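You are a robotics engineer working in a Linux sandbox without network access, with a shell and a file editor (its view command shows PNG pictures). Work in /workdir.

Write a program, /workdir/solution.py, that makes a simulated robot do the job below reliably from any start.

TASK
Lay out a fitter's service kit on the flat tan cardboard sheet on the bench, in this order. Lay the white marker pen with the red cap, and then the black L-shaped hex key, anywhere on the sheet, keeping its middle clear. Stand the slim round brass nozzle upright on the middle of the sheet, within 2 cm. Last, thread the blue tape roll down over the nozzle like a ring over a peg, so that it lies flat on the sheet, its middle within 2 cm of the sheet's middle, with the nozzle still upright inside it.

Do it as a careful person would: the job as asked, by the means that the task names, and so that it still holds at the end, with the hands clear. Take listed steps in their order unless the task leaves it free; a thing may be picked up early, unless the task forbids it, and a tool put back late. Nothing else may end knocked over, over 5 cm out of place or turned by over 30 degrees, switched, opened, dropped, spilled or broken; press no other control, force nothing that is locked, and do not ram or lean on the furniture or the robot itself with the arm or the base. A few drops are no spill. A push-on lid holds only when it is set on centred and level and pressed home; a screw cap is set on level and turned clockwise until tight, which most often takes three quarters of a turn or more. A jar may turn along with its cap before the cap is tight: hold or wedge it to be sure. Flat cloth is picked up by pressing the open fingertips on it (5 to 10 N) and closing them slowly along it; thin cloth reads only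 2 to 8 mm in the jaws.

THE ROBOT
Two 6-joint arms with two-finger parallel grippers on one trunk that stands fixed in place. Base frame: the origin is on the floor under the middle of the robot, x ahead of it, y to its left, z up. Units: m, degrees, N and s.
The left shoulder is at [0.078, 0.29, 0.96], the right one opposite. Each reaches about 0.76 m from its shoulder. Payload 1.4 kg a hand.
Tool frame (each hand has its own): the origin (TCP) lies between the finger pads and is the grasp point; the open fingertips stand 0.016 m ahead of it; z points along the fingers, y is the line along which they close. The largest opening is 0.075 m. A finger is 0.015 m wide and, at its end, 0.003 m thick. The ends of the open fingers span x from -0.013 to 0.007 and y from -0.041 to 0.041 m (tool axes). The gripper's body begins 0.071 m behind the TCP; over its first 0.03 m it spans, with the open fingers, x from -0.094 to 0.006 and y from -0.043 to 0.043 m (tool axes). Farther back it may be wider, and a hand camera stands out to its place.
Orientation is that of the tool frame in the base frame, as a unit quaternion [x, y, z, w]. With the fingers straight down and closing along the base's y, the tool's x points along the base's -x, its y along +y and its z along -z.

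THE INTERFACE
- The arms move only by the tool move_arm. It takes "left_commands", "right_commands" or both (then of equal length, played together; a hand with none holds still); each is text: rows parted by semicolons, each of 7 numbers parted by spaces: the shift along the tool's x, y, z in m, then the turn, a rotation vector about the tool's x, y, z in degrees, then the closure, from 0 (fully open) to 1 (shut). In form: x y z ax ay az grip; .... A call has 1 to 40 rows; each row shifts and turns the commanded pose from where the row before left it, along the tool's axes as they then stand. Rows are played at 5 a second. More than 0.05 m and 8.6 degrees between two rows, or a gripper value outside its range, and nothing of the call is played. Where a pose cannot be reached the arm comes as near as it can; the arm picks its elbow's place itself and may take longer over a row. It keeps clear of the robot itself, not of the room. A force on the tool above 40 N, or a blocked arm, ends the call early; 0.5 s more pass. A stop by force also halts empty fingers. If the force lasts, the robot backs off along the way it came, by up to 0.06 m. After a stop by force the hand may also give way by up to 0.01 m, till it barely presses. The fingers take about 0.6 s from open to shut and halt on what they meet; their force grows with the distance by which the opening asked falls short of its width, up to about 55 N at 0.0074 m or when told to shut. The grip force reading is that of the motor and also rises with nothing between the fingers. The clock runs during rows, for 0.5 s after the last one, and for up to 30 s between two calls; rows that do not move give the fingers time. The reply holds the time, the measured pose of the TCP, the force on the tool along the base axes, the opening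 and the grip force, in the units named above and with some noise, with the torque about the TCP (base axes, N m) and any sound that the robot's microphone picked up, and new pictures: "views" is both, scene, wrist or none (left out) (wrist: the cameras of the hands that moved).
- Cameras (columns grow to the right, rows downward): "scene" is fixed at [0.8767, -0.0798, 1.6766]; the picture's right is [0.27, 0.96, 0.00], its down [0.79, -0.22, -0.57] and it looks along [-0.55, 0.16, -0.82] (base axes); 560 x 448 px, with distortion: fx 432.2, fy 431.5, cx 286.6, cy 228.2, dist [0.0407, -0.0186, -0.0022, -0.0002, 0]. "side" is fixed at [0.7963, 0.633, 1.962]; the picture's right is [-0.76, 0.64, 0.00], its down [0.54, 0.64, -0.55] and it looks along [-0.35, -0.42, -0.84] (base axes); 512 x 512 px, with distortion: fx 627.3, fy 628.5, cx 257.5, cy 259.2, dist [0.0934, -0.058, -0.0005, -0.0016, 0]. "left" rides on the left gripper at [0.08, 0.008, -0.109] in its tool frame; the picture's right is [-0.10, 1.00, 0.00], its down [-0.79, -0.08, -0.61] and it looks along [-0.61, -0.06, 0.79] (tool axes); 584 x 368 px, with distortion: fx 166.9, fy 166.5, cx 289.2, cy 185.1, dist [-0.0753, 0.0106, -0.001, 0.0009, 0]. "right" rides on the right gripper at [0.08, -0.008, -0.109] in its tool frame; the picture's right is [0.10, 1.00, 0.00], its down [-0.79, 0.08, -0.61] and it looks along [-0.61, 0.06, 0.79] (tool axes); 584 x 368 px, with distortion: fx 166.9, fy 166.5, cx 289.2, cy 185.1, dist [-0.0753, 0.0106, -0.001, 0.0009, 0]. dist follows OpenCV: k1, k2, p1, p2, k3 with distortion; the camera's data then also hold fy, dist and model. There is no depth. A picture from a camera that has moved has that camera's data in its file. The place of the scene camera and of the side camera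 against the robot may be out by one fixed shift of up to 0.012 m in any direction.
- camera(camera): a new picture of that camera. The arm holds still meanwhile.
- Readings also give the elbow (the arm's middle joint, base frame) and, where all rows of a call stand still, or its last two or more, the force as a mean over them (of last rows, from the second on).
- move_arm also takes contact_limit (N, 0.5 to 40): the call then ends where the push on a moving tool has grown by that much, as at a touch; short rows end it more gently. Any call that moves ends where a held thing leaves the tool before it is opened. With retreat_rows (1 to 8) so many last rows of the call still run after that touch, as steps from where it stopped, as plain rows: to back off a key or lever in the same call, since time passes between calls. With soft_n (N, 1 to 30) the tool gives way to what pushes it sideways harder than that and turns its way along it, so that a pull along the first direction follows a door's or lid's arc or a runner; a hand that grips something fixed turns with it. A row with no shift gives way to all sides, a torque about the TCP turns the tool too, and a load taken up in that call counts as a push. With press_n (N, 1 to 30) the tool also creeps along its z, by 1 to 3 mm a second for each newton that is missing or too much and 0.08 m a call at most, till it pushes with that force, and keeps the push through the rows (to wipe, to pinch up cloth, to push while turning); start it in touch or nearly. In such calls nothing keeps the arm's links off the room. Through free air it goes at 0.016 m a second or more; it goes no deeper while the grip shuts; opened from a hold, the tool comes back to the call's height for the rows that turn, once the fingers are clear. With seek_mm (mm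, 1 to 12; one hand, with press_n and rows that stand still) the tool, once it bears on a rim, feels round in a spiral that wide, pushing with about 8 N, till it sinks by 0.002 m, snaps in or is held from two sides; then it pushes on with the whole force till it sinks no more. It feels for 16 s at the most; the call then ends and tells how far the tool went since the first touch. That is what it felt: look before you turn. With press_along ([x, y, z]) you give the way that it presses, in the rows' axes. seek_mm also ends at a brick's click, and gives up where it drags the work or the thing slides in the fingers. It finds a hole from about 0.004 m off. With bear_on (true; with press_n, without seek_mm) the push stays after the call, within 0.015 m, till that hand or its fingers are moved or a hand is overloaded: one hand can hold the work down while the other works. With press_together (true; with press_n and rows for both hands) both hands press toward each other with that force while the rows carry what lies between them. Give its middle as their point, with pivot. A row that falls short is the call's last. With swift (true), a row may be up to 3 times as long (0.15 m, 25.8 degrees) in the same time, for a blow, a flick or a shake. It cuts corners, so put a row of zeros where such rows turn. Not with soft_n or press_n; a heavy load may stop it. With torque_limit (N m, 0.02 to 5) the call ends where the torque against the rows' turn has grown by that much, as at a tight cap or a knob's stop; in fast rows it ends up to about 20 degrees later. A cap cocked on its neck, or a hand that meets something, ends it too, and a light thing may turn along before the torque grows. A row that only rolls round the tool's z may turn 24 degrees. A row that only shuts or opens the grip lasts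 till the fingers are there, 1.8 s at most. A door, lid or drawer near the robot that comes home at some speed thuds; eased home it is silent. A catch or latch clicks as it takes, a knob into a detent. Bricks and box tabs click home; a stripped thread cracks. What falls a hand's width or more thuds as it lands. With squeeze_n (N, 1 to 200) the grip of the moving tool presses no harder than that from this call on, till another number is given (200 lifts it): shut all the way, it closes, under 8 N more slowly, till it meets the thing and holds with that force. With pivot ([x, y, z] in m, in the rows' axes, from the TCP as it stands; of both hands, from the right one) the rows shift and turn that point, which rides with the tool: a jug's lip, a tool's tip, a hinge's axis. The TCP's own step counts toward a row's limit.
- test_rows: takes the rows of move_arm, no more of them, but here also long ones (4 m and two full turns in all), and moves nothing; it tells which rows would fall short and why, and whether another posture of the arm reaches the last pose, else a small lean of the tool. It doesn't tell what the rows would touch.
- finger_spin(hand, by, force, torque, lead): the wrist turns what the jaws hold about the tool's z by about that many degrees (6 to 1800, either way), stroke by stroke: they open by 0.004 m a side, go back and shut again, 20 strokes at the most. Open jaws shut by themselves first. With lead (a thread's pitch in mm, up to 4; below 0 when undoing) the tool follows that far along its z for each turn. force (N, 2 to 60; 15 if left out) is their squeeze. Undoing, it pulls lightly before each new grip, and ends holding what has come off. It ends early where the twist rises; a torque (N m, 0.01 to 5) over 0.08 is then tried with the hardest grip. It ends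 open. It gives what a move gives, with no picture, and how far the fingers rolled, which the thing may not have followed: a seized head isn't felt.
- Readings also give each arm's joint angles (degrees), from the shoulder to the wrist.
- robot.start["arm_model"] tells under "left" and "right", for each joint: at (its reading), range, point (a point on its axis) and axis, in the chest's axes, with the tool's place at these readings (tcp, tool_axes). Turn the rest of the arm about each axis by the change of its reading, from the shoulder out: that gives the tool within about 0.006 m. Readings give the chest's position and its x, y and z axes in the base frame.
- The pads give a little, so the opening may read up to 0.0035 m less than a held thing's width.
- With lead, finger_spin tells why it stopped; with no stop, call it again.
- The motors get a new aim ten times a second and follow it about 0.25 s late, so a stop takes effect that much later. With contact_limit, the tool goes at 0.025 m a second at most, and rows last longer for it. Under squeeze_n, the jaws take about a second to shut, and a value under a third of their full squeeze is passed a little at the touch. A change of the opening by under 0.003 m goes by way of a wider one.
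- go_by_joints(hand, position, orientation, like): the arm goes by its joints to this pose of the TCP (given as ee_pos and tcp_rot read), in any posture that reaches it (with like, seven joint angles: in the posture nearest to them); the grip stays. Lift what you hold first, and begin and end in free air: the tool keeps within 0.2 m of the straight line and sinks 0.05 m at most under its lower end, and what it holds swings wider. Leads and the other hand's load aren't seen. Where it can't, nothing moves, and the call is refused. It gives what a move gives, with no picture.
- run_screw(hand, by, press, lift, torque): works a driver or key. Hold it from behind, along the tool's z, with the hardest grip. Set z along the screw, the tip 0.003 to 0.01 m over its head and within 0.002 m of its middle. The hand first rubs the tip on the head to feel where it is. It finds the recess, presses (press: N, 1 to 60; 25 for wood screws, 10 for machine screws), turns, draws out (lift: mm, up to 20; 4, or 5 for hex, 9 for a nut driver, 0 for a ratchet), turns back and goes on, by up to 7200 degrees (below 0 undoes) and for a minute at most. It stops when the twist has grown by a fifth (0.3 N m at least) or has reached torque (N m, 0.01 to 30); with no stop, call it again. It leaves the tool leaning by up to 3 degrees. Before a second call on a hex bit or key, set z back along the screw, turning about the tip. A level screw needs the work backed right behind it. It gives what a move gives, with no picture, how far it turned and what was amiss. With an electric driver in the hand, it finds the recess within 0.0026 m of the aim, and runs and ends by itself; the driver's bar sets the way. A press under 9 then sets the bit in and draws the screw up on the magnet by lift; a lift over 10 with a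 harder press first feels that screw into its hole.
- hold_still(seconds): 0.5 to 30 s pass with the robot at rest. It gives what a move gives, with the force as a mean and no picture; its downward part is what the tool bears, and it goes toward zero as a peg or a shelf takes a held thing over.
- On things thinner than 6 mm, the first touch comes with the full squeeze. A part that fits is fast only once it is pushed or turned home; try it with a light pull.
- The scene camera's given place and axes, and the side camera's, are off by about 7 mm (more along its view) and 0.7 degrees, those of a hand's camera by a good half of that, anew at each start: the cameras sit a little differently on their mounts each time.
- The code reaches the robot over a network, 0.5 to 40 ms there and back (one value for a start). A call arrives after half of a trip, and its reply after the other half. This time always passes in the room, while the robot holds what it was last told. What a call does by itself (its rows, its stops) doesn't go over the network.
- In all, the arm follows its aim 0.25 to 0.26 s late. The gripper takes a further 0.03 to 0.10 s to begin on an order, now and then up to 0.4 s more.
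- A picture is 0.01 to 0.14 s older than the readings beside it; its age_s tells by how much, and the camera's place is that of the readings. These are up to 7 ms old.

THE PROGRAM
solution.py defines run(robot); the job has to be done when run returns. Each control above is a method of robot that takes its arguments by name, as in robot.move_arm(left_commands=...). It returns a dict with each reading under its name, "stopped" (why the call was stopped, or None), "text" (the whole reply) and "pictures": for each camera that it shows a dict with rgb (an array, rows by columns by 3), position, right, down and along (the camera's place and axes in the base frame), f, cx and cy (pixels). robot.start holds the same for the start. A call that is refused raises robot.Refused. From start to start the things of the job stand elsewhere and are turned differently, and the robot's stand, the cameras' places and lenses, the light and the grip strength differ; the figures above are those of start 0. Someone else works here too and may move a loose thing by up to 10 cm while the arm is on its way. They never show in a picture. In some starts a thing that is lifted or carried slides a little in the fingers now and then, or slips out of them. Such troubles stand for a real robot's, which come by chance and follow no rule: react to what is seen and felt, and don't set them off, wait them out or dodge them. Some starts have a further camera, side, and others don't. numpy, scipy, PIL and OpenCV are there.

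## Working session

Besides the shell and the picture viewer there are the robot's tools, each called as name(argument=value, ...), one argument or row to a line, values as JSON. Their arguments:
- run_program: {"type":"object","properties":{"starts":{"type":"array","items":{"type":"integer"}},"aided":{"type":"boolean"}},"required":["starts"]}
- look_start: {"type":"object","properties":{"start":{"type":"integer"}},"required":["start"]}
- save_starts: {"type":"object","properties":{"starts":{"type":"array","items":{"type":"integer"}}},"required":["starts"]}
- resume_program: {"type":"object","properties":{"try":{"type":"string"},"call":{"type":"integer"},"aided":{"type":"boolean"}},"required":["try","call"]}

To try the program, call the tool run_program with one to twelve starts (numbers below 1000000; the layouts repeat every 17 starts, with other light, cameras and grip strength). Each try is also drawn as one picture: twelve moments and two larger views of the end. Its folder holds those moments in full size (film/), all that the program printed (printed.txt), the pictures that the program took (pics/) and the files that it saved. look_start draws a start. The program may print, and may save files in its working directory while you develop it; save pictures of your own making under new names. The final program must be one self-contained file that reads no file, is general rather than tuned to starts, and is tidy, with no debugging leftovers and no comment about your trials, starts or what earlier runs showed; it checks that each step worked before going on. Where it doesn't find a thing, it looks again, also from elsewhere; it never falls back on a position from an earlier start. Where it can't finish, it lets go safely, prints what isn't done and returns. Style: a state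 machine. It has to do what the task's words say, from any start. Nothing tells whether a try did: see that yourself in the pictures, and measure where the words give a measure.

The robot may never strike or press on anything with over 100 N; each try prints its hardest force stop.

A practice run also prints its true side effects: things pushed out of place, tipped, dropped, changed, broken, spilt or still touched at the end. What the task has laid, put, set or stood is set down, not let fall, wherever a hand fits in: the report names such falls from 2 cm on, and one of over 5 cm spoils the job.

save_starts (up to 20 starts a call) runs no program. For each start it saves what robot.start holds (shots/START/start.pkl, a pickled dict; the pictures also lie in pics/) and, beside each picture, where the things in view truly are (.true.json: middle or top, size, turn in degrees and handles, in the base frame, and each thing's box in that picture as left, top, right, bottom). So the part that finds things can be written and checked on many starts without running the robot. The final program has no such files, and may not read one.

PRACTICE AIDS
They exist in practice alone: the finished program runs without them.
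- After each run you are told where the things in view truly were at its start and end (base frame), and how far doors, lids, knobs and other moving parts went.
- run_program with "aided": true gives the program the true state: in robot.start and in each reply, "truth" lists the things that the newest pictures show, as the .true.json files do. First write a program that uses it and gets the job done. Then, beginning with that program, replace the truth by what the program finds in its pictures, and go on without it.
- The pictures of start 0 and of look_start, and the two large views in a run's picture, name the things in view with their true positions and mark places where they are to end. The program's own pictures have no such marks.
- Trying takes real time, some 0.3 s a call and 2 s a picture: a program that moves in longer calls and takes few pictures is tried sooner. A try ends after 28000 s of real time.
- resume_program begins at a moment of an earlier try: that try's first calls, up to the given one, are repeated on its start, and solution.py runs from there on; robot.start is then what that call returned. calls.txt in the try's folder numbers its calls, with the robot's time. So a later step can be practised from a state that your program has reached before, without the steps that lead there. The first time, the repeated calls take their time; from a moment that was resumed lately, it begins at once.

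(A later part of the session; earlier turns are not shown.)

```bash
cd /workdir && cat src/c_vision.py src/d_calib.py
```

```text
# ---------------------------------------------------------------- pictures

def disc(radius):
    return cv2.getStructuringElement(cv2.MORPH_ELLIPSE, (2 * radius + 1, 2 * radius + 1))


class View:
    """One picture, with its camera's pose and maps of the colours that matter."""

    def __init__(self, name, picture):
        self.name = name
        self.rgb = np.asarray(picture["rgb"], np.float32)
        self.size = np.array(self.rgb.shape[1::-1])
        self.focal = np.array([picture["f"], picture.get("fy", picture["f"])], float)
        self.centre = np.array([picture["cx"], picture["cy"]], float)
        self.distortion = np.array(picture.get("dist", np.zeros(5)), float)
        axes = np.array([picture["right"], picture["down"], picture["along"]]).T
        self.given = pose(picture["position"], turn_of(axes))
        self.frame = raised(self.given, -BENCH_HEIGHT)
        self.hand = np.zeros(self.rgb.shape[:2], bool)

    def project(self, points):
        local = (np.asarray(points) - self.frame[:3, 3]) @ self.frame[:3, :3]
        depth = np.maximum(local[..., 2], 0.25 * norm(local, axis=-1) + 1e-9)
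        x, y = local[..., 0] / depth + 9 * (local[..., 2] < 0), local[..., 1] / depth
        k1, k2, p1, p2, k3 = self.distortion
        r2 = x * x + y * y
        widest = 2 * np.sum((self.size / 2 / self.focal) ** 2)
        radial = np.polyval([k3, k2, k1, 1], np.minimum(r2, widest))
        bent = np.stack([x * radial + 2 * p1 * x * y + p2 * (r2 + 2 * x * x),
                         y * radial + 2 * p2 * x * y + p1 * (r2 + 2 * y * y)], -1)
        return bent * self.focal + self.centre

    def rays(self, pixels):
        """Unit lines of sight, in the camera's axes."""
        bent = ((np.asarray(pixels, float) - self.centre) / self.focal).reshape(-1, 1, 2)
        flat = cv2.undistortPointsIter(bent, np.eye(3), self.distortion, None, None, (cv2.TERM_CRITERIA_COUNT, 30, 0))
        return unit(np.c_[flat[:, 0], np.ones(len(flat))])

    def on_plane(self, pixels, height):
        rays = self.rays(pixels) @ self.frame[:3, :3].T
        return self.frame[:3, 3] + rays * (height - self.frame[2, 3]) / np.minimum(rays[:, 2:], -1e-3)

    def sample(self, image, points):
        """The image's values where the points show; zero outside the picture."""
        pixels = np.rint(self.project(points)).astype(int)
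        within = np.clip(pixels, 0, self.size - 1)
        values = image[within[..., 1], within[..., 0]]
        values[(pixels != within).any(-1)] = 0
        return values

    def pixel_size(self, point):
        return norm(point - self.frame[:3, 3]) / self.focal[0]

    def faces(self, points, least=0.3):
        """Are all the points in front of the camera, within the angle that has this cosine?"""
        return np.all(unit(points - self.frame[:3, 3]) @ self.frame[:3, 2] > least)

    def draw(self, parts, frame, corner, size, scale=1.0, holes=()):
        """The silhouette of convex parts in the window that begins at pixel corner."""
        fine = 3
        canvas = np.zeros((size[1] * fine, size[0] * fine), np.uint8)
        for pieces, value in ((parts, 255), (holes, 0)):
            for piece in pieces:
                pixels = (self.project(apply(frame, piece)) - corner + 0.5) * scale * fine - 0.5
                outline = cv2.convexHull(np.rint(pixels * 16).astype(np.int32))
                cv2.fillConvexPoly(canvas, outline, value, cv2.LINE_AA, 4)
        return cv2.resize(canvas, tuple(size), interpolation=cv2.INTER_AREA).astype(np.float32) / 255

    def covered_by(self, balls):
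        """The pixels in which these balls show."""
        canvas = np.zeros(self.hand.shape, np.uint8)
        if self.faces(balls[:, :3]):
            skin = unit(np.array(list(product((-1, 0, 1), repeat=3))))
            for pixels in self.project(balls[:, None, :3] + (balls[:, None, 3:] + 0.002) * skin):
                cv2.fillConvexPoly(canvas, cv2.convexHull(np.rint(pixels).astype(np.int32)), 1)
        return canvas > 0

    @cached_property
    def balanced(self):
        """The picture in units of the bench's colour."""
        x, y = np.meshgrid(np.linspace(0.3, 0.6, 30), np.linspace(-0.55, 0.55, 110))
        colours = self.sample(self.rgb, np.c_[x.ravel(), y.ravel(), np.zeros(x.size)])
        grey = (colours.min(1) > np.maximum(70, 0.6 * colours.max(1))) & (colours[:, 2] > 0.93 * colours[:, 0])
        bench = np.median(colours[grey] if grey.sum() > 20 else self.rgb.reshape(-1, 3), axis=0)
        return (self.rgb + 4) / (bench + 4)

    def contrast(self, first, second):
        a, b = self.balanced[..., first], self.balanced[..., second]
        return (a - b) / np.maximum(a + b, 0.5)

    @cached_property
    def light(self):
        return self.balanced.max(2)

    @cached_property
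    def red(self):
        return ramp(self.contrast(0, 1) - np.maximum(self.contrast(1, 2), 0), 0.1, 0.35)

    @cached_property
    def blue(self):
        return ramp(self.contrast(2, 0), 0.1, 0.3)

    @cached_property
    def brass(self):
        """Yellow beyond what cardboard of the same redness has, with the glints on it."""
        excess = self.contrast(1, 2) - 1.6 * abs(self.contrast(0, 1))
        yellow = ramp(cv2.morphologyEx(np.maximum(excess, 0), cv2.MORPH_TOPHAT, np.ones((45, 45))), 0.03, 0.11)
        white = self.rgb.min(2)
        glint = ramp(white - cv2.medianBlur(white.astype(np.uint8), 41), 12, 30) * (white > 200)
        beside = cv2.dilate(cv2.erode(yellow, np.ones((3, 3))), disc(6))
        return cv2.morphologyEx(np.maximum(yellow, glint * beside), cv2.MORPH_CLOSE, disc(2))

    @cached_property
    def dark(self):
        """Thin dark things on a light ground."""
        ground = cv2.morphologyEx(cv2.GaussianBlur(self.light, (0, 0), 1), cv2.MORPH_CLOSE, np.ones((25, 25)))
        return ramp(self.light / ground, 0.8, 0.4) * (ground > 0.42) * ramp(self.contrast(2, 0), 0.35, 0.25) * (1 - self.red)

    @cached_property
    def tan(self):
        warm = self.contrast(0, 2)
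        mask = (warm > 0.08) & (warm < 0.42) & (self.light > 0.8) & (self.red < 0.1)
        return cv2.morphologyEx(mask.astype(np.uint8), cv2.MORPH_OPEN, np.ones((3, 3)))

    @cached_property
    def bare(self):
        """Wide, smooth stretches of the bench's colour."""
        smooth = cv2.morphologyEx(cv2.GaussianBlur(self.light, (0, 0), 0.8), cv2.MORPH_GRADIENT, disc(2)) < 0.09
        tinge = cv2.blur(np.maximum(abs(self.contrast(0, 1)), abs(self.contrast(1, 2))), (3, 3))
        mask = smooth & (tinge < 0.035) & (self.light > 0.6)
        return cv2.morphologyEx(mask.astype(np.uint8), cv2.MORPH_OPEN, disc(4))


def fit_silhouette(view, evidence, valid, parts, holes, frame_of, doubt):
    """Adjust the parameters of frame_of till the parts' silhouette covers the evidence.

    doubt holds each parameter's spread about zero. Returns the frame, the
    likeness (0 to 1) and the share of the silhouette that is in plain view.
    """
    doubt = np.asarray(doubt, float)
    values = np.zeros(len(doubt))
    corners = np.vstack(parts)
    pixels = view.project(apply(frame_of(values), corners))
    margin = 4 + 0.012 / view.pixel_size(frame_of(values)[:3, 3])
    low = np.clip(pixels.min(0) - margin, 0, view.size).astype(int)
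    high = np.clip(pixels.max(0) + margin, 0, view.size).astype(int)
    inside = np.mean(((pixels >= 0) & (pixels < view.size)).all(1))
    if inside < 0.3:
        return frame_of(values), 0.0, 0.0
    coarse = 1 + int(np.sqrt(np.prod(high - low)) // 130)
    size = (high - low) // coarse
    window = np.s_[low[1]:low[1] + size[1] * coarse, low[0]:low[0] + size[0] * coarse]
    seen, weight = (cv2.resize(image[window].astype(np.float32), tuple(size), interpolation=cv2.INTER_AREA)
                    for image in (evidence, valid))
    moves = [norm(view.project(apply(frame_of(step * 0.01), corners)) - pixels, axis=1).mean() / 0.01
             for step in np.diag(doubt)]
    steps = np.minimum(0.7 * coarse / (np.array(moves) + 1e-9), 1)

    def drawn(at):
        return view.draw(parts, frame_of(at * doubt), low, size, 1 / coarse, holes)

    def soft(image, blur):
        return cv2.GaussianBlur(image * weight, (0, 0), blur).ravel()

    for blur in (3, 3, 2, 2, 1.5, 1, 1, 1):
        error = soft(seen - drawn(values), blur)
        slopes = np.array([soft(drawn(values + step) - drawn(values - step), blur) / (2 * step.sum())
                           for step in np.diag(steps)])
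        change = np.linalg.solve(slopes @ slopes.T + np.eye(len(doubt)), slopes @ error - values)
        values += change / max(1, abs(change / steps).max() / (3 * blur))
    model = drawn(values)
    reach = 2 * int(margin / coarse * 0.7) + 1
    near = cv2.dilate((model > 0.1).astype(np.uint8), np.ones((reach, reach)))
    ideal, real = soft(model, 1), soft(seen * near, 1)
    likeness = unit(ideal) @ unit(real) * ramp(ideal @ real / (ideal @ ideal + 1e-9), 0, 0.5)
    return frame_of(values * doubt), likeness, inside * (model * weight).sum() / (model.sum() + 1e-9)


def measure_mount(view, tool, gap):
    """The hand camera's pose in the tool frame, from where the open fingers show; with the fit's likeness."""
    parts = finger_parts(gap)
    ends = [part for part in parts if part[:, 2].min() > -0.02]
    around = cv2.dilate((view.draw(ends, tool, (0, 0), view.size) > 0).astype(np.uint8), np.ones((29, 29)))
    fingers, likeness, _ = fit_silhouette(
        view, ramp(view.light, 0.75, 0.45), around, [part for part in parts if part[:, 2].min() > -0.055], [],
        lambda change: nudged(tool, change, tool[:3, 3]), [0.01] * 3 + [0.004] * 3)
    return inv(fingers) @ view.frame, likeness


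def edge_rays(view, mask):
    """Lines of sight to those points of the mask's outline where cardboard borders on the bench."""
    outlines = cv2.findContours(mask.astype(np.uint8), cv2.RETR_EXTERNAL, cv2.CHAIN_APPROX_NONE)[0]
    if not outlines:
        return np.zeros((0, 3))
    pixels = np.vstack(outlines)[::2, 0]
    slope_y, slope_x = np.gradient(cv2.GaussianBlur(mask.astype(np.float32), (0, 0), 2))
    outward = -unit(np.stack([slope_x, slope_y], -1)[pixels[:, 1], pixels[:, 0]])
    offsets = np.arange(-4, 4.1, 0.5)
    across = (pixels[:, None] + outward[:, None] * offsets[:, None]).T[::-1]
    warmth = ndimage.map_coordinates(view.balanced[..., 0] - view.balanced[..., 2], across, order=1)
    light = ndimage.map_coordinates(view.light, across, order=1)
    inner, outer = warmth[:2].mean(0), warmth[-2:].mean(0)
    clean = (inner - outer > 0.15) & (abs(outer) < 0.15) & (light.min(0) > 0.65)
    if not clean.any():
        return np.zeros((0, 3))
    crossing = offsets[0] - 0.25 + 0.5 * ramp(warmth[:, clean], outer[clean], inner[clean]).sum(0)
    return view.rays(pixels[clean] + outward[clean] * crossing[:, None])


# ------------------------------------------------------------- calibration

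class Calibration:
    """A Kalman filter over the sheet's pose and the errors of the arms and the cameras.

    Each camera has a shift and a turn. A hand's has in addition the arm's joint
    offsets, each joint's sag under weight, and a shift on its mount.
    """

    FIXED_DOUBT = np.r_[[0.012] * 3, radians([0.7] * 3)]
    HAND_DOUBT = np.r_[[0.006] * 3, radians([0.4] * 3), radians([0.7, 1, 1, 2.5, 2.5, 2.5]),
                       [0.01] * 6, [0.001] * 3]
    USUAL_SAG = [0, 0.06, 0, 0.005, 0.03, 0]  # per m of the hand's level lever about the joint
    VIEW_DOUBT = {True: np.r_[[0.001] * 3, radians([0.15] * 3)], False: np.r_[[0.0003] * 3, radians([0.02] * 3)]}
    SHIFT, TURN, OFFSET, SAG, MOUNT = np.s_[:3], np.s_[3:6], np.s_[6:12], np.s_[12:18], np.s_[18:]
    CORNERS = np.c_[np.array([(-1, -1), (1, -1), (1, 1), (-1, 1)]) * SHEET_HALF, np.zeros(4)]

    def __init__(self, chains, fixed_cameras):
        self.chains = chains
        self.mounts = {}
        self.sheet_found = False
        blocks = {name: np.diag(self.FIXED_DOUBT ** 2) for name in fixed_cameras}
        for side, chain in chains.items():
            # The offsets turn the hand, but hardly displace it in its usual posture.
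            spread = np.diag(self.HAND_DOUBT)
            jacobian = chain.forward(chain.working)[1][:3]
            spread[self.SHIFT] -= jacobian @ spread[self.OFFSET] - (jacobian * jacobian[2]) @ spread[self.SAG]
            blocks[side] = spread @ spread.T
        self.covariance = block_diag(np.eye(3), *blocks.values())
        self.state = np.zeros(len(self.covariance))
        ends = 3 + np.cumsum([len(block) for block in blocks.values()])
        self.slots = {name: np.s_[end - len(block):end] for (name, block), end in zip(blocks.items(), ends)}
        for side in chains:
            self.state[self.slots[side]][self.SAG] = self.USUAL_SAG
        heights = [slot.start + 2 for slot in self.slots.values()]
        self.state[heights] = -BENCH_HEIGHT
        self.covariance[np.ix_(heights, heights)] += BENCH_HEIGHT_DOUBT ** 2

    @property
    def sheet(self):
        """The middle of the sheet's upper face; y runs along its length."""
        x, y, yaw = self.state[:3]
        return level(x, y, SHEET_TOP, yaw)

    def joint_errors(self, side, angles):
        errors = self.state[self.slots[side]]
        return errors[self.OFFSET] - errors[self.SAG] * self.chains[side].forward(angles)[1][..., 2, :]

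    def tool(self, side, angles):
        """Where the tool truly is when the joints read these angles."""
        shift = self.state[self.slots[side]][self.SHIFT]
        return pose(shift) @ self.chains[side].forward(angles + self.joint_errors(side, angles))[0]

    def angles(self, side, tools):
        """What the joints must read for a stack of true tool poses, and the room left to them."""
        shift = self.state[self.slots[side]][self.SHIFT]
        angles, solved = self.chains[side].inverse(pose(-shift) @ np.asarray(tools))
        angles -= self.joint_errors(side, angles)
        return angles, np.where(solved, self.chains[side].room(angles), -1)

    def camera(self, view, angles):
        """The camera's pose, the point that its errors turn it about, and how they follow from the state."""
        slot = self.slots[view.name]
        errors = self.state[slot]
        effect = np.zeros((6, len(self.state)))
        if view.name not in self.chains:
            effect[:, slot] = np.eye(6)
            frame = nudged(view.given, errors, view.given[:3, 3])
            return frame, frame[:3, 3], effect
        tool = self.tool(view.name, angles)
        jacobian = self.chains[view.name].forward(angles + self.joint_errors(view.name, angles))[1]
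        own = effect[:, slot]
        own[:3, self.SHIFT] = np.eye(3)
        own[3:, self.TURN] = own[:3, self.MOUNT] = tool[:3, :3]
        own[:, self.OFFSET], own[:, self.SAG] = jacobian, -jacobian * jacobian[2]
        return tool @ pose(errors[self.MOUNT], errors[self.TURN]) @ self.mounts[view.name], tool[:3, 3], effect

    def loosen_sheet(self, by):
        self.covariance[:3, :3] += np.diag([by, by, by / 0.15]) ** 2

    def observe(self, view, angles=None):
        """Learn from the sheet's edges in this picture and set its camera's pose. Was the sheet seen?"""
        view.frame = self.camera(view, angles)[0]
        count, labels, stats, _ = cv2.connectedComponentsWithStats(view.tan)
        patches = {label: view.on_plane(np.argwhere(labels == label)[::5, ::-1], SHEET_TOP)
                   for label in range(1, count) if stats[label, cv2.CC_STAT_AREA] > 250}
        self.loosen_sheet(0.0003)
        seen = self.sheet_found and self.match(view, angles, labels, patches, least_sides=2)
        if not seen:
            seen = self.find_anew(view, angles, labels, patches)
        self.sheet_found |= seen
        view.frame = self.camera(view, angles)[0]
        return seen

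    def find_anew(self, view, angles, labels, patches):
        """Try each patch of cardboard that has about the sheet's size."""
        state, covariance = self.state.copy(), self.covariance.copy()
        for points in patches.values():
            middle, sides, degrees = cv2.minAreaRect(points[:, :2].astype(np.float32))
            if np.all(abs(np.sort(sides) / (2 * SHEET_HALF) - 1) < 0.25):
                yaw = radians(degrees + 90 * (sides[0] > sides[1]))
                self.state[:3] = *middle, (yaw + np.pi / 2) % np.pi - np.pi / 2
                self.loosen_sheet(0.1)
                if self.match(view, angles, labels, patches, least_sides=3):
                    return True
                self.state, self.covariance = state.copy(), covariance.copy()
        return False

    def match(self, view, angles, labels, patches, least_sides):
        """Fit the sheet's outline to the picture, and keep the result if it is believable."""
        on_sheet = [label for label, points in patches.items()
                    if np.mean((abs(apply(inv(self.sheet), points)[:, :2]) < SHEET_HALF + 0.02).all(1)) > 0.5]
        rays = edge_rays(view, np.isin(labels, on_sheet))
        if len(rays) < 40:
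            return False
        frame, centre, effect = self.camera(view, angles)
        effect = np.vstack([effect, np.eye(3, len(self.state))])
        prior = effect @ self.covariance @ effect.T
        prior[:6, :6] += np.diag(self.VIEW_DOUBT[view.name in self.chains] ** 2)
        root = np.linalg.cholesky(prior)

        def outside(scaled):
            """How many pixels each edge point lies outside each of the four sides."""
            change = root @ scaled
            camera = nudged(frame, change[:6], centre)
            x, y, yaw = self.state[:3] + change[6:]
            corners = apply(inv(camera) @ level(x, y, SHEET_TOP * 0.75, yaw), self.CORNERS)
            return rays @ unit(np.cross(np.roll(corners, -1, 0), corners)).T * -view.focal[0]

        scaled = np.zeros(9)
        for tolerance in (8, 4, 2, 1, 0.6):
            misses = outside(scaled)
            side = misses.argmax(1)
            trust = np.sqrt(250 / max(len(rays), 150)) / (1 + (misses.max(1) / tolerance) ** 2) * (0.6 / tolerance) ** 0.5
            fit = least_squares(lambda at: np.r_[outside(at)[np.arange(len(side)), side] * trust, at],
                                scaled, method="lm", max_nfev=60)
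            scaled = fit.x
        close = abs(outside(scaled).max(1)) < 1
        if close.mean() < 0.6 or (np.bincount(side[close]) >= 8).sum() < least_sides or scaled @ scaled > 50:
            return False
        posterior = root @ inv(fit.jac.T @ fit.jac) @ root.T
        gain = self.covariance @ effect.T @ inv(prior)
        self.state = self.state + gain @ root @ scaled
        self.covariance = self.covariance - gain @ (prior - posterior) @ gain.T
        return True
```

```bash
cd /workdir && cat src/e_find.py
```

```text
# ---------------------------------------------------------- finding things

@dataclass
class Sighting:
    frame: np.ndarray
    likeness: float
    visible: float
    view: View

    @property
    def weight(self):
        """How much it counts: more if it fits well, is in plain view and is seen from close by."""
        return (self.likeness - 0.6) * self.visible * np.sqrt(0.002 / self.view.pixel_size(self.frame[:3, 3]))


class Finder:
    """Looks for one thing in one picture."""

    def __init__(self, world, thing, view):
        self.world, self.thing, self.view = world, thing, view
        self.valid = ~view.hand
        depth = distance(view.frame, world.places[thing]) + 0.01 if thing in world.places else np.inf
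        for other, frame in world.places.items():
            if other is not thing:
                balls = other.balls_at(frame)
                self.valid &= ~view.covered_by(balls[norm(balls[:, :3] - view.frame[:3, 3], axis=1) < depth])
        self.evidence = getattr(view, thing.colour) * self.valid
        self.spread = cv2.GaussianBlur(cv2.dilate(self.evidence, disc(1)), (0, 0), 1.5)

    def fit(self, frame_of, doubt):
        thing, view = self.thing, self.view
        frame, likeness, visible = fit_silhouette(view, self.evidence, self.valid, thing.parts, thing.holes, frame_of, doubt)
        probes = apply(frame, thing.probes)
        in_view = view.sample(self.valid, probes)
        lacking = np.mean(in_view & (view.sample(self.spread, probes) < 0.04))
        return Sighting(frame, likeness * ramp(lacking, 0.8, 0.2), min(visible, in_view.mean()), view)

    def fit_resting(self, start):
        """Fit the place and heading of the thing, which rests about in this pose."""
        return self.fit(lambda change: nudged(start, np.r_[change[:2], 0, 0, 0, change[2]], start[:3, 3]), (0.02, 0.02, 0.4))

    def sightings(self, starts):
        return [self.fit_resting(start) for start in starts if self.can_see(start[:3, 3])]

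    def can_see(self, point):
        """Is the point on the open bench, near enough, and neither seen edgewise nor from the corner of the eye?"""
        view = self.view
        return (np.all((point[:2] > WORK_AREA[0]) & (point[:2] < WORK_AREA[1])) and view.faces(point, 0.45)
                and view.pixel_size(point) < 0.004 and unit(view.frame[:3, 3] - point)[2] > 0.3
                and self.world.clutter.clearance(point[None])[0] > -0.03)

    def stands_alone(self, frame):
        """Is its colour mostly absent round it? This tells the kit from the stock in the trays."""
        thing, view = self.thing, self.view
        ring = np.vstack([circle(frame[:3, 3], (0, 0, 1), thing.radius + gap, 48) for gap in (0.01, 0.017, 0.024, 0.031)])
        outline = cv2.convexHull(view.project(apply(frame, np.vstack(thing.parts))).astype(np.float32))
        beyond = [cv2.pointPolygonTest(outline, pixel, True) < -2 for pixel in view.project(ring)]
        return np.mean(view.sample(self.evidence, ring) * beyond) < 0.1

    def guesses(self):
        """The likeliest rough poses of the thing, from the patches of its colour."""
        thing, view = self.thing, self.view
        _, _, stats, middles = cv2.connectedComponentsWithStats((self.spread > 0.22).astype(np.uint8))
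        patches = list(zip(middles, view.on_plane(middles, thing.rests[0][2, 3]), stats[:, cv2.CC_STAT_AREA]))[1:]
        patches = [(middle, self.world.ground(spot)) for middle, spot, area in patches
                   if 1.5e-4 < area * view.pixel_size(spot) ** 2 < 0.1 and self.can_see(spot)]
        found = []
        for rest in thing.rests:
            yaws, shifts = range(0, 360, 5), (-0.006, 0, 0.006)
            if thing.is_round(rest):
                yaws, shifts = [0], np.linspace(-0.7, 0.7, 15) * thing.radius
            turned = np.array([level(0, 0, 0, radians(yaw)) @ rest for yaw in yaws])
            shifted = np.array([level(x, y) for x, y in product(shifts, repeat=2)])
            anchors = apply(turned, [thing.anchor])[:, 0]
            for middle, base in patches:
                frames = turned.copy()
                frames[:, :3, 3] += view.on_plane([middle], base + anchors[:, 2:]) - anchors
                frames = (shifted[:, None] @ frames).reshape(-1, 4, 4)
                cover = view.sample(self.spread, apply(frames, thing.probes)).mean(1)
                frame = frames[cover.argmax()]
                if cover.max() > 0.35 and self.stands_alone(frame):
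                    found.append((cover.max(), frame))
                    if thing is NOZZLE and not thing.is_round(rest):
                        found.append((cover.max(), nudged(frame, np.r_[0, 0, 0, 0, 0, np.pi], frame[:3, 3])))
        return [frame for _, frame in sorted(found, key=lambda pair: -pair[0])[:6]]


class Clutter:
    """The room behind the sheet that no picture has shown to be empty."""

    CELL, LAYERS = 0.01, 13

    def __init__(self):
        self.origin = np.r_[WORK_AREA[0], 0]
        shape = *np.rint(np.ptp(WORK_AREA, axis=0) / self.CELL).astype(int), self.LAYERS
        self.cells = self.origin + self.CELL * np.moveaxis(np.indices(shape), 0, -1)
        self.solid = np.zeros(shape, bool)
        self.distances = np.ones(shape)

    def carve(self, views, sheet):
        """Whatever lies between a camera and the bare bench or the sheet is empty."""
        self.solid = self.cells[..., 0] > sheet[0, 3] + 0.04
        for view in views:
            known = view.bare | view.tan * (view.draw([Calibration.CORNERS], sheet, (0, 0), view.size) > 0.5)
            _, labels, stats, _ = cv2.connectedComponentsWithStats(known)
            known = known * (stats[labels, cv2.CC_STAT_AREA] > 1500)
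            known = cv2.dilate(cv2.morphologyEx(known, cv2.MORPH_CLOSE, disc(4)), disc(2)) * ~view.hand
            steep = unit(view.frame[:3, 3] - self.cells)[..., 2] > 0.55
            self.solid &= ~(steep & (view.sample(known, self.cells) > 0))
        self.measure()

    def leave_out(self, balls):
        """The things of the kit are no clutter."""
        gaps, nearest = cKDTree(balls[:, :3]).query(self.cells)
        self.solid &= gaps > balls[nearest, 3] + 0.012
        self.measure()

    def measure(self):
        self.solid = ndimage.binary_opening(self.solid, np.ones((5, 5, 1)))
        if self.solid.any():
            solid = np.pad(self.solid, ((0, 0), (0, 0), (0, 12)))
            self.distances = self.CELL * np.where(solid, 0.5 - ndimage.distance_transform_edt(solid),
                                                  ndimage.distance_transform_edt(~solid) - 0.5)

    def clearance(self, points):
        """How far the points are from the clutter; below zero within it."""
        indices = np.moveaxis((points - self.origin) / self.CELL, -1, 0)
        return ndimage.map_coordinates(self.distances, indices, order=1, mode="nearest")


class World:
    """All that is known of the bench, kept up to date from the robot's replies."""

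    def __init__(self, start):
        self.chains = {side: Chain(start, side) for side in SIDES}
        self.fixed_cameras = [name for name in start["pictures"] if name not in SIDES]
        self.calibration = Calibration(self.chains, self.fixed_cameras)
        self.clutter = Clutter()
        self.readings = dict(start)
        self.places = {}
        self.bench = None
        self.failed_poses = []
        self.mount_likeness = dict.fromkeys(SIDES, 0.0)

    @property
    def sheet(self):
        return self.calibration.sheet

    def angles(self, side):
        return radians(self.readings[f"{side}_joint angles"])[self.chains[side].joints] if side in SIDES else None

    def tool(self, side):
        return self.calibration.tool(side, self.angles(side))

    def gap(self, side):
        return self.readings[f"{side}_finger_gap"]

    def ground(self, point):
        """The height of what lies under the point: the sheet or the bench."""
        return SHEET_TOP * np.all(abs(apply(inv(self.sheet), [point])[0, :2]) < SHEET_HALF)

    def off_bench(self, points):
        """How far the points lie outside the stretch of bench on which things have been seen to lie."""
        return (points[:, :2] @ self.bench.equations[:, :2].T + self.bench.equations[:, 2]).max(1)

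    def see(self, pictures):
        """Calibrated views of pictures that were taken with the arms where they are now."""
        riding = {thing: inv(self.sheet) @ frame for thing, frame in self.places.items() if self.ground(frame[:3, 3])}
        views = [View(name, pictures[name]) for name in sorted(pictures, key=lambda name: name in SIDES)]
        for view in views:
            if view.name in SIDES:
                self.check_mount(view)
            self.calibration.observe(view, self.angles(view.name))
        for view in views:
            view.frame = self.calibration.camera(view, self.angles(view.name))[0]
            self.mask_hands(view)
        self.places.update({thing: self.sheet @ frame for thing, frame in riding.items()})
        return views

    def check_mount(self, view):
        side = view.name
        tool = raised(self.chains[side].forward(self.angles(side))[0], -BENCH_HEIGHT)
        self.calibration.mounts.setdefault(side, inv(tool) @ view.frame)
        if self.mount_likeness[side] < 0.993 and self.gap(side) > 0.07:
            mount, likeness = measure_mount(view, tool, self.gap(side))
            if likeness > max(0.9, self.mount_likeness[side] + 0.003):
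                self.calibration.mounts[side], self.mount_likeness[side] = mount, likeness

    def mask_hands(self, view):
        for side in SIDES:
            tool = self.tool(side)
            parts = [part for part in finger_parts(self.gap(side)) + HAND_BODY if view.faces(apply(tool, part))]
            view.hand |= cv2.dilate(view.draw(parts, tool, (0, 0), view.size), disc(1)) > 0.1

    def map_out(self, views):
        """From the first look round: the clutter, the things and the stretch of bench that bears them."""
        self.clutter.carve(views, self.sheet)
        self.locate(views)
        for thing, frame in self.places.items():
            self.clutter.leave_out(thing.balls_at(frame))
        borne = [*apply(self.sheet, 0.6 * Calibration.CORNERS), *(frame[:3, 3] for frame in self.places.values())]
        self.bench = ConvexHull(np.array(borne)[:, :2])

    def locate(self, views, but=None):
        """Update the things' places, the largest first. Returns those that were seen."""
        seen = []
        for thing in (TAPE, MARKER, NOZZLE, KEY):
            sighting = None if thing is but else self.sight(thing, views)
            if sighting is not None:
                self.places[thing] = sighting.frame
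                seen.append(thing)
        return seen

    def sight(self, thing, views):
        """The sighting on which the pictures agree best, or None."""
        finders = [Finder(self, thing, view) for view in views]
        expected = [self.places[thing]] if thing in self.places else []
        fits = [fit for finder in finders for fit in finder.sightings(expected) if fit.visible > 0.55]
        hidden = expected and not any(fit.visible > 0.8 for fit in fits)
        if thing is NOZZLE or not any(fit.likeness > 0.93 and fit.visible > 0.9 for fit in fits):
            fits += [fit for finder in finders for fit in finder.sightings(finder.guesses()) if fit.visible > 0.75]
        fits = [fit for fit in fits if fit.likeness > thing.likeness]

        def agreeing(fit):
            return [other for other in fits if thing.apart(other.frame, fit.frame) < 0.015]

        def support(fit):
            """A new place needs more votes than the old one, and many more while that is merely hidden."""
            group = agreeing(fit)
            votes = sum(max((other.weight for other in group if other.view is view), default=0) for view in views)
            if expected and thing.apart(fit.frame, *expected) < 0.015:
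                return votes + 0.08
            outlying = ramp(self.off_bench(fit.frame[None, :3, 3])[0], 0.03, 0.12) if self.bench else 0
            return votes - 0.1 * outlying - (0.25 if hidden else 0)

        best = max(fits, key=support, default=None)
        if best is None or support(best) < 0.2:
            return None
        return max(agreeing(best), key=lambda fit: fit.weight)

    def in_grip(self, thing, view):
        """The held thing as the hand's camera shows it; it can only slide and turn along the pads."""
        tool = self.tool(view.name)
        in_hand = inv(tool) @ self.places[thing]
        return Finder(self, thing, view).fit(lambda change: tool @ pose(change[:3], change[3:]) @ in_hand,
                                             (0.005, 0.001, 0.005, 0.01, 0.05, 0.02))
```

```bash
cd /workdir && cat src/f_plan.py src/g_arm.py
```

```text
# ---------------------------------------------------------------- planning

HOVER = 0.06
MIDDLE_KEPT_CLEAR = 0.075
BLOCKED, IMPOSSIBLE = 40.0, 1000.0  # costs: touching another thing of the kit, and out of reach


class Trouble(Exception):
    """A step has not gone as it should."""


@dataclass
class Grip:
    """A way to hold a thing."""
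    in_hand: np.ndarray  # the thing's pose in the tool frame
    width: float
    opening: float
    on_ground: bool      # do the fingertips go right down to the bench?
    cost: float


@dataclass
class Transfer:
    """A way to move a thing."""
    cost: float = IMPOSSIBLE
    side: str = None
    grip: Grip = None
    pick: np.ndarray = None  # the tool's pose as it takes the thing


def grips(thing, rest):
    """The ways to take a thing that rests this way."""

    def around(points, headings, tilts, rolls, tip_height, width, openings, easiest, extra=0.0):
        options = product(enumerate(points), headings, tilts, rolls, enumerate(openings))
        for (rank, point), heading, tilt, roll, (narrow, opening) in options:
            point = apply(rest, [point])[0]
            tool = tool_pose((0, 0, 0), *radians([heading, tilt, roll]))
            tool[2, 3] = tip_height - apply(tool, hand_balls(opening)[0][:, :3])[:, 2].min()
            # The fingers' middle line is to pass through the point.
            tip, line = apply(tool, [(0, 0, 0.0155)])[0], tool[:3, :3] @ (0.3, 0, 1)
            tool[:2, 3] = (point - tip - line * (point[2] - tip[2]) / line[2])[:2]
            cost = extra + 0.3 * rank + 0.4 * narrow + ((tilt - easiest) / 30) ** 2 + abs(roll) / 15
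            yield Grip(inv(tool) @ rest, width, opening, tip_height == 0, cost)

    if thing is MARKER:
        return list(around([(0, 0, 0), (0.012, 0, 0), (-0.02, 0, 0)], (0, 180), range(-10, 41, 10),
                           (0, -12, 12, -24, 24), 0, 0.018, (0.044, 0.032), 12))
    if thing is KEY:
        long_leg = [(x, KEY_BEND[1], 0) for x in (0, 0.012, -0.02)]
        short_leg = [KEY_TOE - (0, 0.012, 0)]
        return [*around(long_leg, (0, 180), range(-10, 41, 5), (0,), 0, 0.005, (0.03, 0.02), 8),
                *around(short_leg, (90, 270), range(-10, 41, 5), (0,), 0, 0.005, (0.022,), 8, extra=2.5)]
    if thing is TAPE:
        return list(around([(0, TAPE_WALL, 0.002)], (0, 180), range(0, 51, 5), (0,), 0.005, 0.018, (0.044, 0.034), 15))
    if thing.is_round(rest):
        return list(around([(0, 0, -0.007)], (0,), range(0, 46, 5), (0,), 0.009, 0.022, (0.05, 0.038), 22))
    return list(around([(0, 0, 0.016)], (0, 180), range(-40, 46, 5), (0,), 0, 0.014, (0.042, 0.032), 0))


class Planner:
    """Weighs up tool poses for one arm against its reach and what is in the way."""

    def __init__(self, world, side=None, ignoring=()):
        self.world, self.side = world, side
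        others = [thing.balls_at(frame) for thing, frame in world.places.items() if thing not in ignoring]
        self.others = np.vstack(others + [(0, 0, 9, 0)])
        self.tree = cKDTree(self.others[:, :3])

    def crowding(self, frames, balls):
        """What it costs to have these balls in each of the frames, for nearness to other things."""
        points = apply(frames, balls[:, :3])
        gaps, nearest = self.tree.query(points, distance_upper_bound=0.1)
        to_kit = (gaps - self.others[nearest % len(self.others), 3] - balls[:, 3]).min(-1)
        to_clutter = (self.world.clutter.clearance(points) - balls[:, 3]).min(-1)
        return (8 * np.maximum(0, 1 - to_kit / 0.02) ** 2 + BLOCKED * (to_kit < 0.001)
                + 3 * np.maximum(0, 1 - to_clutter / 0.03) ** 2)

    def strain(self, tools, opening, load=None, least_room=radians(3)):
        """What each tool pose costs, with the load's balls given in the tool frame."""
        ends, rest = hand_balls(opening)
        lowest = (apply(tools, rest[:, :3])[..., 2] - rest[:, 3]).min(1)
        wrist = apply(tools, [(0, 0, -0.25)])[:, 0, 0]
        possible = (lowest > 0.007) & (wrist > 0.175)  # clear of the bench and of the robot's own chest
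        room = np.zeros(len(tools))
        room[possible] = self.world.calibration.angles(self.side, tools[possible])[1]
        possible &= room > least_room
        cost = 2 * ramp(room, radians(18), 0) ** 2 + 2 * ramp(lowest, 0.025, 0) ** 2 + ramp(wrist, 0.22, 0.175)
        cost[possible] += self.crowding(tools[possible], np.vstack([ends, rest] + ([] if load is None else [load])))
        for failed in self.world.failed_poses:
            cost += 2 * np.exp(-(distance(tools, failed) / 0.03) ** 2 - np.sum((tools - failed) ** 2, (1, 2)) / 0.1)
        return np.where(possible, cost, IMPOSSIBLE)

    def access(self, frames, ways):
        """For each grip and each pose of the thing, the cost of having the hand there and above it."""
        costs = np.zeros((len(ways), len(frames)))
        for opening in {grip.opening for grip in ways}:
            chosen = [index for index, grip in enumerate(ways) if grip.opening == opening]
            tools = np.concatenate([frames @ inv(ways[index].in_hand) for index in chosen])
            cost = self.strain(tools, opening)
            possible = cost < IMPOSSIBLE
            cost[possible] += self.strain(raised(tools[possible], HOVER), opening)
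            costs[chosen] = cost.reshape(len(chosen), len(frames))
        return costs

    def transfer(self, thing, goals, goal_costs):
        """The cheapest way to bring the thing to one of the goals."""
        frame = self.world.places[thing]
        rest = thing.rest_of(frame)
        frames = frame @ turns(10) if thing.is_round(rest) else frame[None]
        ways = grips(thing, rest)
        picking = self.access(frames, ways) + [[grip.cost] for grip in ways]
        best = Transfer()
        for index in np.argsort(picking.min(1)):
            if picking[index].min() + goal_costs.min(initial=IMPOSSIBLE) >= best.cost:
                break
            grip = ways[index]
            total = picking[index].min() + (self.access(goals, [grip])[0] + goal_costs).min()
            if total < best.cost:
                best = Transfer(total, self.side, grip, frames[picking[index].argmin()] @ inv(grip.in_hand))
        return best

    def onward(self, ways, frames, goals, goal_costs):
        """For each of these poses of a thing, the cost of bringing it on from there to one of the goals."""
        placing = (self.access(goals, ways) + goal_costs).min(1, initial=IMPOSSIBLE) + [grip.cost for grip in ways]
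        best = np.argsort(placing)[:12]
        return (self.access(frames, [ways[index] for index in best]) + placing[best, None]).min(0)

    def viewpoint(self, spot, height, heading):
        """A tool pose near this heading from which the hand's camera sees the spot, or None."""
        options = list(product(radians([0, -20, 20, -45, 45]), range(10, 46, 5), (0, 0.04, 0.08, 0.14)))
        tools = np.array([tool_pose((spot[0] - back * np.cos(heading + swing), spot[1] - back * np.sin(heading + swing),
                                     height), heading + swing, radians(tilt)) for swing, tilt, back in options])
        costs = self.strain(tools, FULL_OPENING) + [abs(swing) + abs(tilt - 20) / 50 + 8 * back
                                                    for swing, tilt, back in options]
        return tools[costs.argmin()] if costs.min() < IMPOSSIBLE else None

    def route(self, start, goal, opening, load=None, least_height=0.0):
        """Tool poses from start to goal: round or over what is in the way, and no higher than need be."""
        along = np.linspace(0, 1, 21)
        headings = heading_of(start), heading_of(goal)
        first, last = (level(0, 0, 0, -heading) @ end for heading, end in zip(headings, (start, goal)))
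        line = np.array([level(0, 0, 0, np.interp(part, (0, 1), headings)) @ first
                         @ pose(turn=part * turn_of(inv(first) @ last)) for part in along])
        line[:, :3, 3] = np.linspace(start[:3, 3], goal[:3, 3], len(along))
        line[:, 2, 3] = np.maximum(least_height, line[:, 2, 3] if load is None else line[:, 2, 3].min())
        across = np.cross(goal[:3, 3] - start[:3, 3], (0, 0, 1))
        rises = np.array([0, 0.012, 0.025, 0.04, 0.055, 0.075, 0.1, 0.13])

        def strain(tools):
            return self.strain(tools, opening, load, least_room=-radians(1))

        best_cost, best = IMPOSSIBLE, None
        for bow in (0, 0.15, -0.15, 0.3, -0.3):
            if 2 * abs(bow) >= best_cost:
                break
            path = line.copy()
            path[:, :3, 3] += bow * np.sin(np.pi * along)[:, None] * across
            costs = strain(np.concatenate([raised(path, rise) for rise in rises]))
            rise = rises[(costs.reshape(len(rises), -1) + 25 * rises[:, None]).argmin(0)]
            rise = ndimage.uniform_filter1d(ndimage.maximum_filter1d(rise, 5), 3, mode="nearest")
            path[:, 2, 3] += rise
            cost = strain(path[2:-1]).max() + 30 * rise.max() + 2 * abs(bow)
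            if load is not None:
                cost += 5 * ramp(self.world.off_bench(path[:, :3, 3]), 0, 0.04).mean()
            if cost < best_cost:
                best_cost, best = cost, path
        if best is None:
            raise Trouble("the arm finds no way there")
        return [*best[strain(best) < IMPOSSIBLE], goal]


def turns(step):
    """Turns about the vertical, all the way round in steps of so many degrees."""
    return np.array([level(0, 0, 0, radians(yaw)) for yaw in range(0, 360, step)])


def room_on_sheet(thing, frames, sheet):
    """How far a thing in each of these poses stays within the sheet's edges and out of its middle."""
    points = apply(inv(sheet) @ frames, thing.balls[:, :3])[..., :2]
    room = np.minimum((SHEET_HALF - abs(points)).min(-1), norm(points, axis=-1) - MIDDLE_KEPT_CLEAR)
    return (room - thing.balls[:, 3]).min(-1)


def goals_on_sheet(planner, thing, rest):
    """The poses that the task allows for the thing, and what each costs."""
    sheet = planner.world.sheet
    if thing in (NOZZLE, TAPE):
        frames = sheet @ turns(10) @ thing.rests[0]
        return frames, planner.crowding(frames, thing.balls)
    frames = np.concatenate([sheet @ level(x, y) @ turns(15) @ rest
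                             for x, y in product((0, -0.025, 0.025), (0.11, 0.12, -0.11, -0.12))])
    room = room_on_sheet(thing, frames, sheet)
    frames, room = frames[room > 0.009], room[room > 0.009]
    return frames, 1.5 * ramp(room, 0.022, 0.005) ** 2 + planner.crowding(frames, thing.balls)


def goals_aside(planner, thing, rest):
    """Poses on the free bench beside the sheet, and what each costs."""
    world = planner.world
    spots = world.clutter.cells[::3, ::4, 0].reshape(-1, 3)
    beside = (abs(apply(inv(world.sheet), spots)[:, :2]) - SHEET_HALF).max(1) > thing.radius + 0.01
    spots = spots[beside][np.argsort(world.off_bench(spots[beside]))[:24]]
    frames = np.concatenate([level(*spot) @ turns(20) @ rest for spot in spots])
    return frames, (3 * distance(frames, world.sheet) + 20 * ramp(world.off_bench(frames[:, :3, 3]), 0, 0.05)
                    + planner.crowding(frames, thing.balls))


# ------------------------------------------------------------------ motion

class Arm:
    """Moves one soft arm along true tool poses, allowing for the friction in its joints."""

    FRICTION = radians([0.2, 0.75, 0.42, 0.27, 0.34, 0.3])  # how far each joint trails its command
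    ROWS_PER_CALL = 40

    def __init__(self, robot, world, side):
        self.robot, self.world, self.side = robot, world, side
        self.chain = world.chains[side]
        self.opening = FULL_OPENING
        self.bias = np.zeros(6)  # what the joints lack wherever they go
        self.trim = np.zeros(6)  # what they lack besides, just here
        self.start_afresh()

    @property
    def tool(self):
        return self.world.tool(self.side)

    @property
    def gap(self):
        return self.world.gap(self.side)

    @property
    def angles(self):
        return self.world.angles(self.side)

    def posture(self, tool):
        return self.world.calibration.angles(self.side, [tool])[0][0]

    def start_afresh(self):
        """Take the arm's present posture for the commanded one, as it is at first and after a stop."""
        self.aim = self.angles
        self.lead = np.zeros(6)
        self.commanded = self.chain.forward(self.aim)[0]

    def rows_to(self, posture, opening):
        self.lead = np.clip(self.lead + (posture - self.aim) / radians(0.12), -1, 1)
        self.aim, self.opening = posture, opening
        target = self.chain.forward(posture + self.bias + self.trim + self.FRICTION * self.lead)[0]
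        step = inv(self.commanded) @ target
        count = 1 + int(max(norm(step[:3, 3]) / 0.048, norm(turn_of(step)) / radians(8.3)))
        turn, shift = turn_of(step) / count, step[:3, 3] / count
        self.commanded = target
        closure = np.clip(1 - opening / FULL_OPENING, 0, 1)
        return [(*(shift @ pose(turn=turn * done)[:3, :3]), *np.degrees(turn), closure) for done in range(count)]

    def play(self, postures, openings):
        rows = [" ".join(f"{value:.6f}" for value in row)
                for posture, opening in zip(postures, openings) for row in self.rows_to(posture, opening)]
        for first in range(0, len(rows), self.ROWS_PER_CALL):
            try:
                reply = self.robot.move_arm(**{f"{self.side}_commands": "; ".join(rows[first:first + self.ROWS_PER_CALL])})
            except self.robot.Refused as refusal:
                self.start_afresh()
                raise Trouble(f"a move was refused: {refusal}") from refusal
            self.world.readings.update(reply)
            if reply["stopped"] or "out of reach" in reply["text"]:
                self.start_afresh()
                raise Trouble(reply["stopped"] or "a pose was out of reach")

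    def follow(self, path, speed=0.16, opening=None):
        """Go through the tool poses, easing in and out."""
        path = np.array([self.tool, *path])
        postures, room = self.world.calibration.angles(self.side, path)
        postures[0] = self.aim = self.angles
        if room[1:].min() < -radians(10):
            raise Trouble("a pose is out of reach")
        swings = norm(turn_of(inv(path[:-1]) @ path[1:]), axis=1)
        times = np.r_[0, np.cumsum(np.maximum(distance(path[:-1], path[1:]) / speed, swings / radians(26)) + 1e-6)]
        phase = np.linspace(0, 1, 3 + int(5 * times[-1]))[1:]
        eased = (phase - 0.6 * np.sin(2 * np.pi * phase) / (2 * np.pi)) * times[-1]
        postures = np.transpose([np.interp(eased, times, joint) for joint in postures.T])
        self.play(postures, [self.opening if opening is None else opening] * len(postures))

    def travel(self, path, speed, opening=None):
        """A long move through free air, which shows what the joints lack."""
        self.trim[:] = 0
        self.follow(path, speed, opening)
        self.bias += 0.25 * np.clip(self.aim - self.angles, -radians(1), radians(1))
        if distance(self.tool, path[-1]) > 0.03:
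            raise Trouble("the hand is held up on its way")

    def straight(self, goal, speed=0.04):
        start = self.tool
        twist = np.r_[goal[:3, 3] - start[:3, 3], turn_of(goal @ inv(start))]
        self.follow([nudged(start, twist * part, start[:3, 3]) for part in np.linspace(0.2, 1, 5)], speed)

    def rise(self, height):
        self.trim[:] = 0
        self.straight(raised(self.tool, height))

    def settle(self, goal, within):
        """Work off what the tool is short of the goal, in free air."""
        posture = self.posture(goal)
        for attempt in range(5):
            if distance(self.tool, goal) < within and norm(turn_of(inv(goal) @ self.tool)) < radians(1):
                return
            if attempt and distance(self.tool, goal) > 0.014:
                raise Trouble("the hand is held up")
            self.trim = np.clip(self.trim + 0.6 * (self.aim - self.angles), -radians(2), radians(2))
            self.aim = self.angles
            self.play([posture] * 2, [self.opening] * 2)

    def touch_down(self, goal):
        """Sink toward the goal in small steps till the hand is borne. Returns how far above the goal that is."""
        height = self.tool[2, 3] - goal[2, 3]
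        while True:
            height -= 0.0025
            self.play([self.posture(raised(goal, height))] * 2, [self.opening] * 2)
            reached = self.tool[2, 3] - goal[2, 3]
            if reached - height > (0.0045 if height < -0.002 else 0.012):
                break
            if height < -0.025:
                raise Trouble("the hand meets no ground")
        self.aim = self.posture(raised(goal, reached - 0.002))
        self.play([self.aim] * 2, [self.opening] * 2)
        return reached

    def ease_up(self):
        """Rise just till the fingertips are off the ground."""
        start = self.tool
        self.aim = self.angles
        for height in (0.0012, 0.0024, 0.0036, 0.005):
            self.play([self.posture(raised(start, height))] * 2, [self.opening] * 2)
            if self.tool[2, 3] > start[2, 3] + 0.001:
                return

    def set_opening(self, opening, speed=0.03):
        count = 1 + int(5 * abs(opening - self.gap) / speed)
        self.play([self.aim] * (count + 2), [*np.linspace(self.gap, opening, count + 1)[1:], opening, opening])
```

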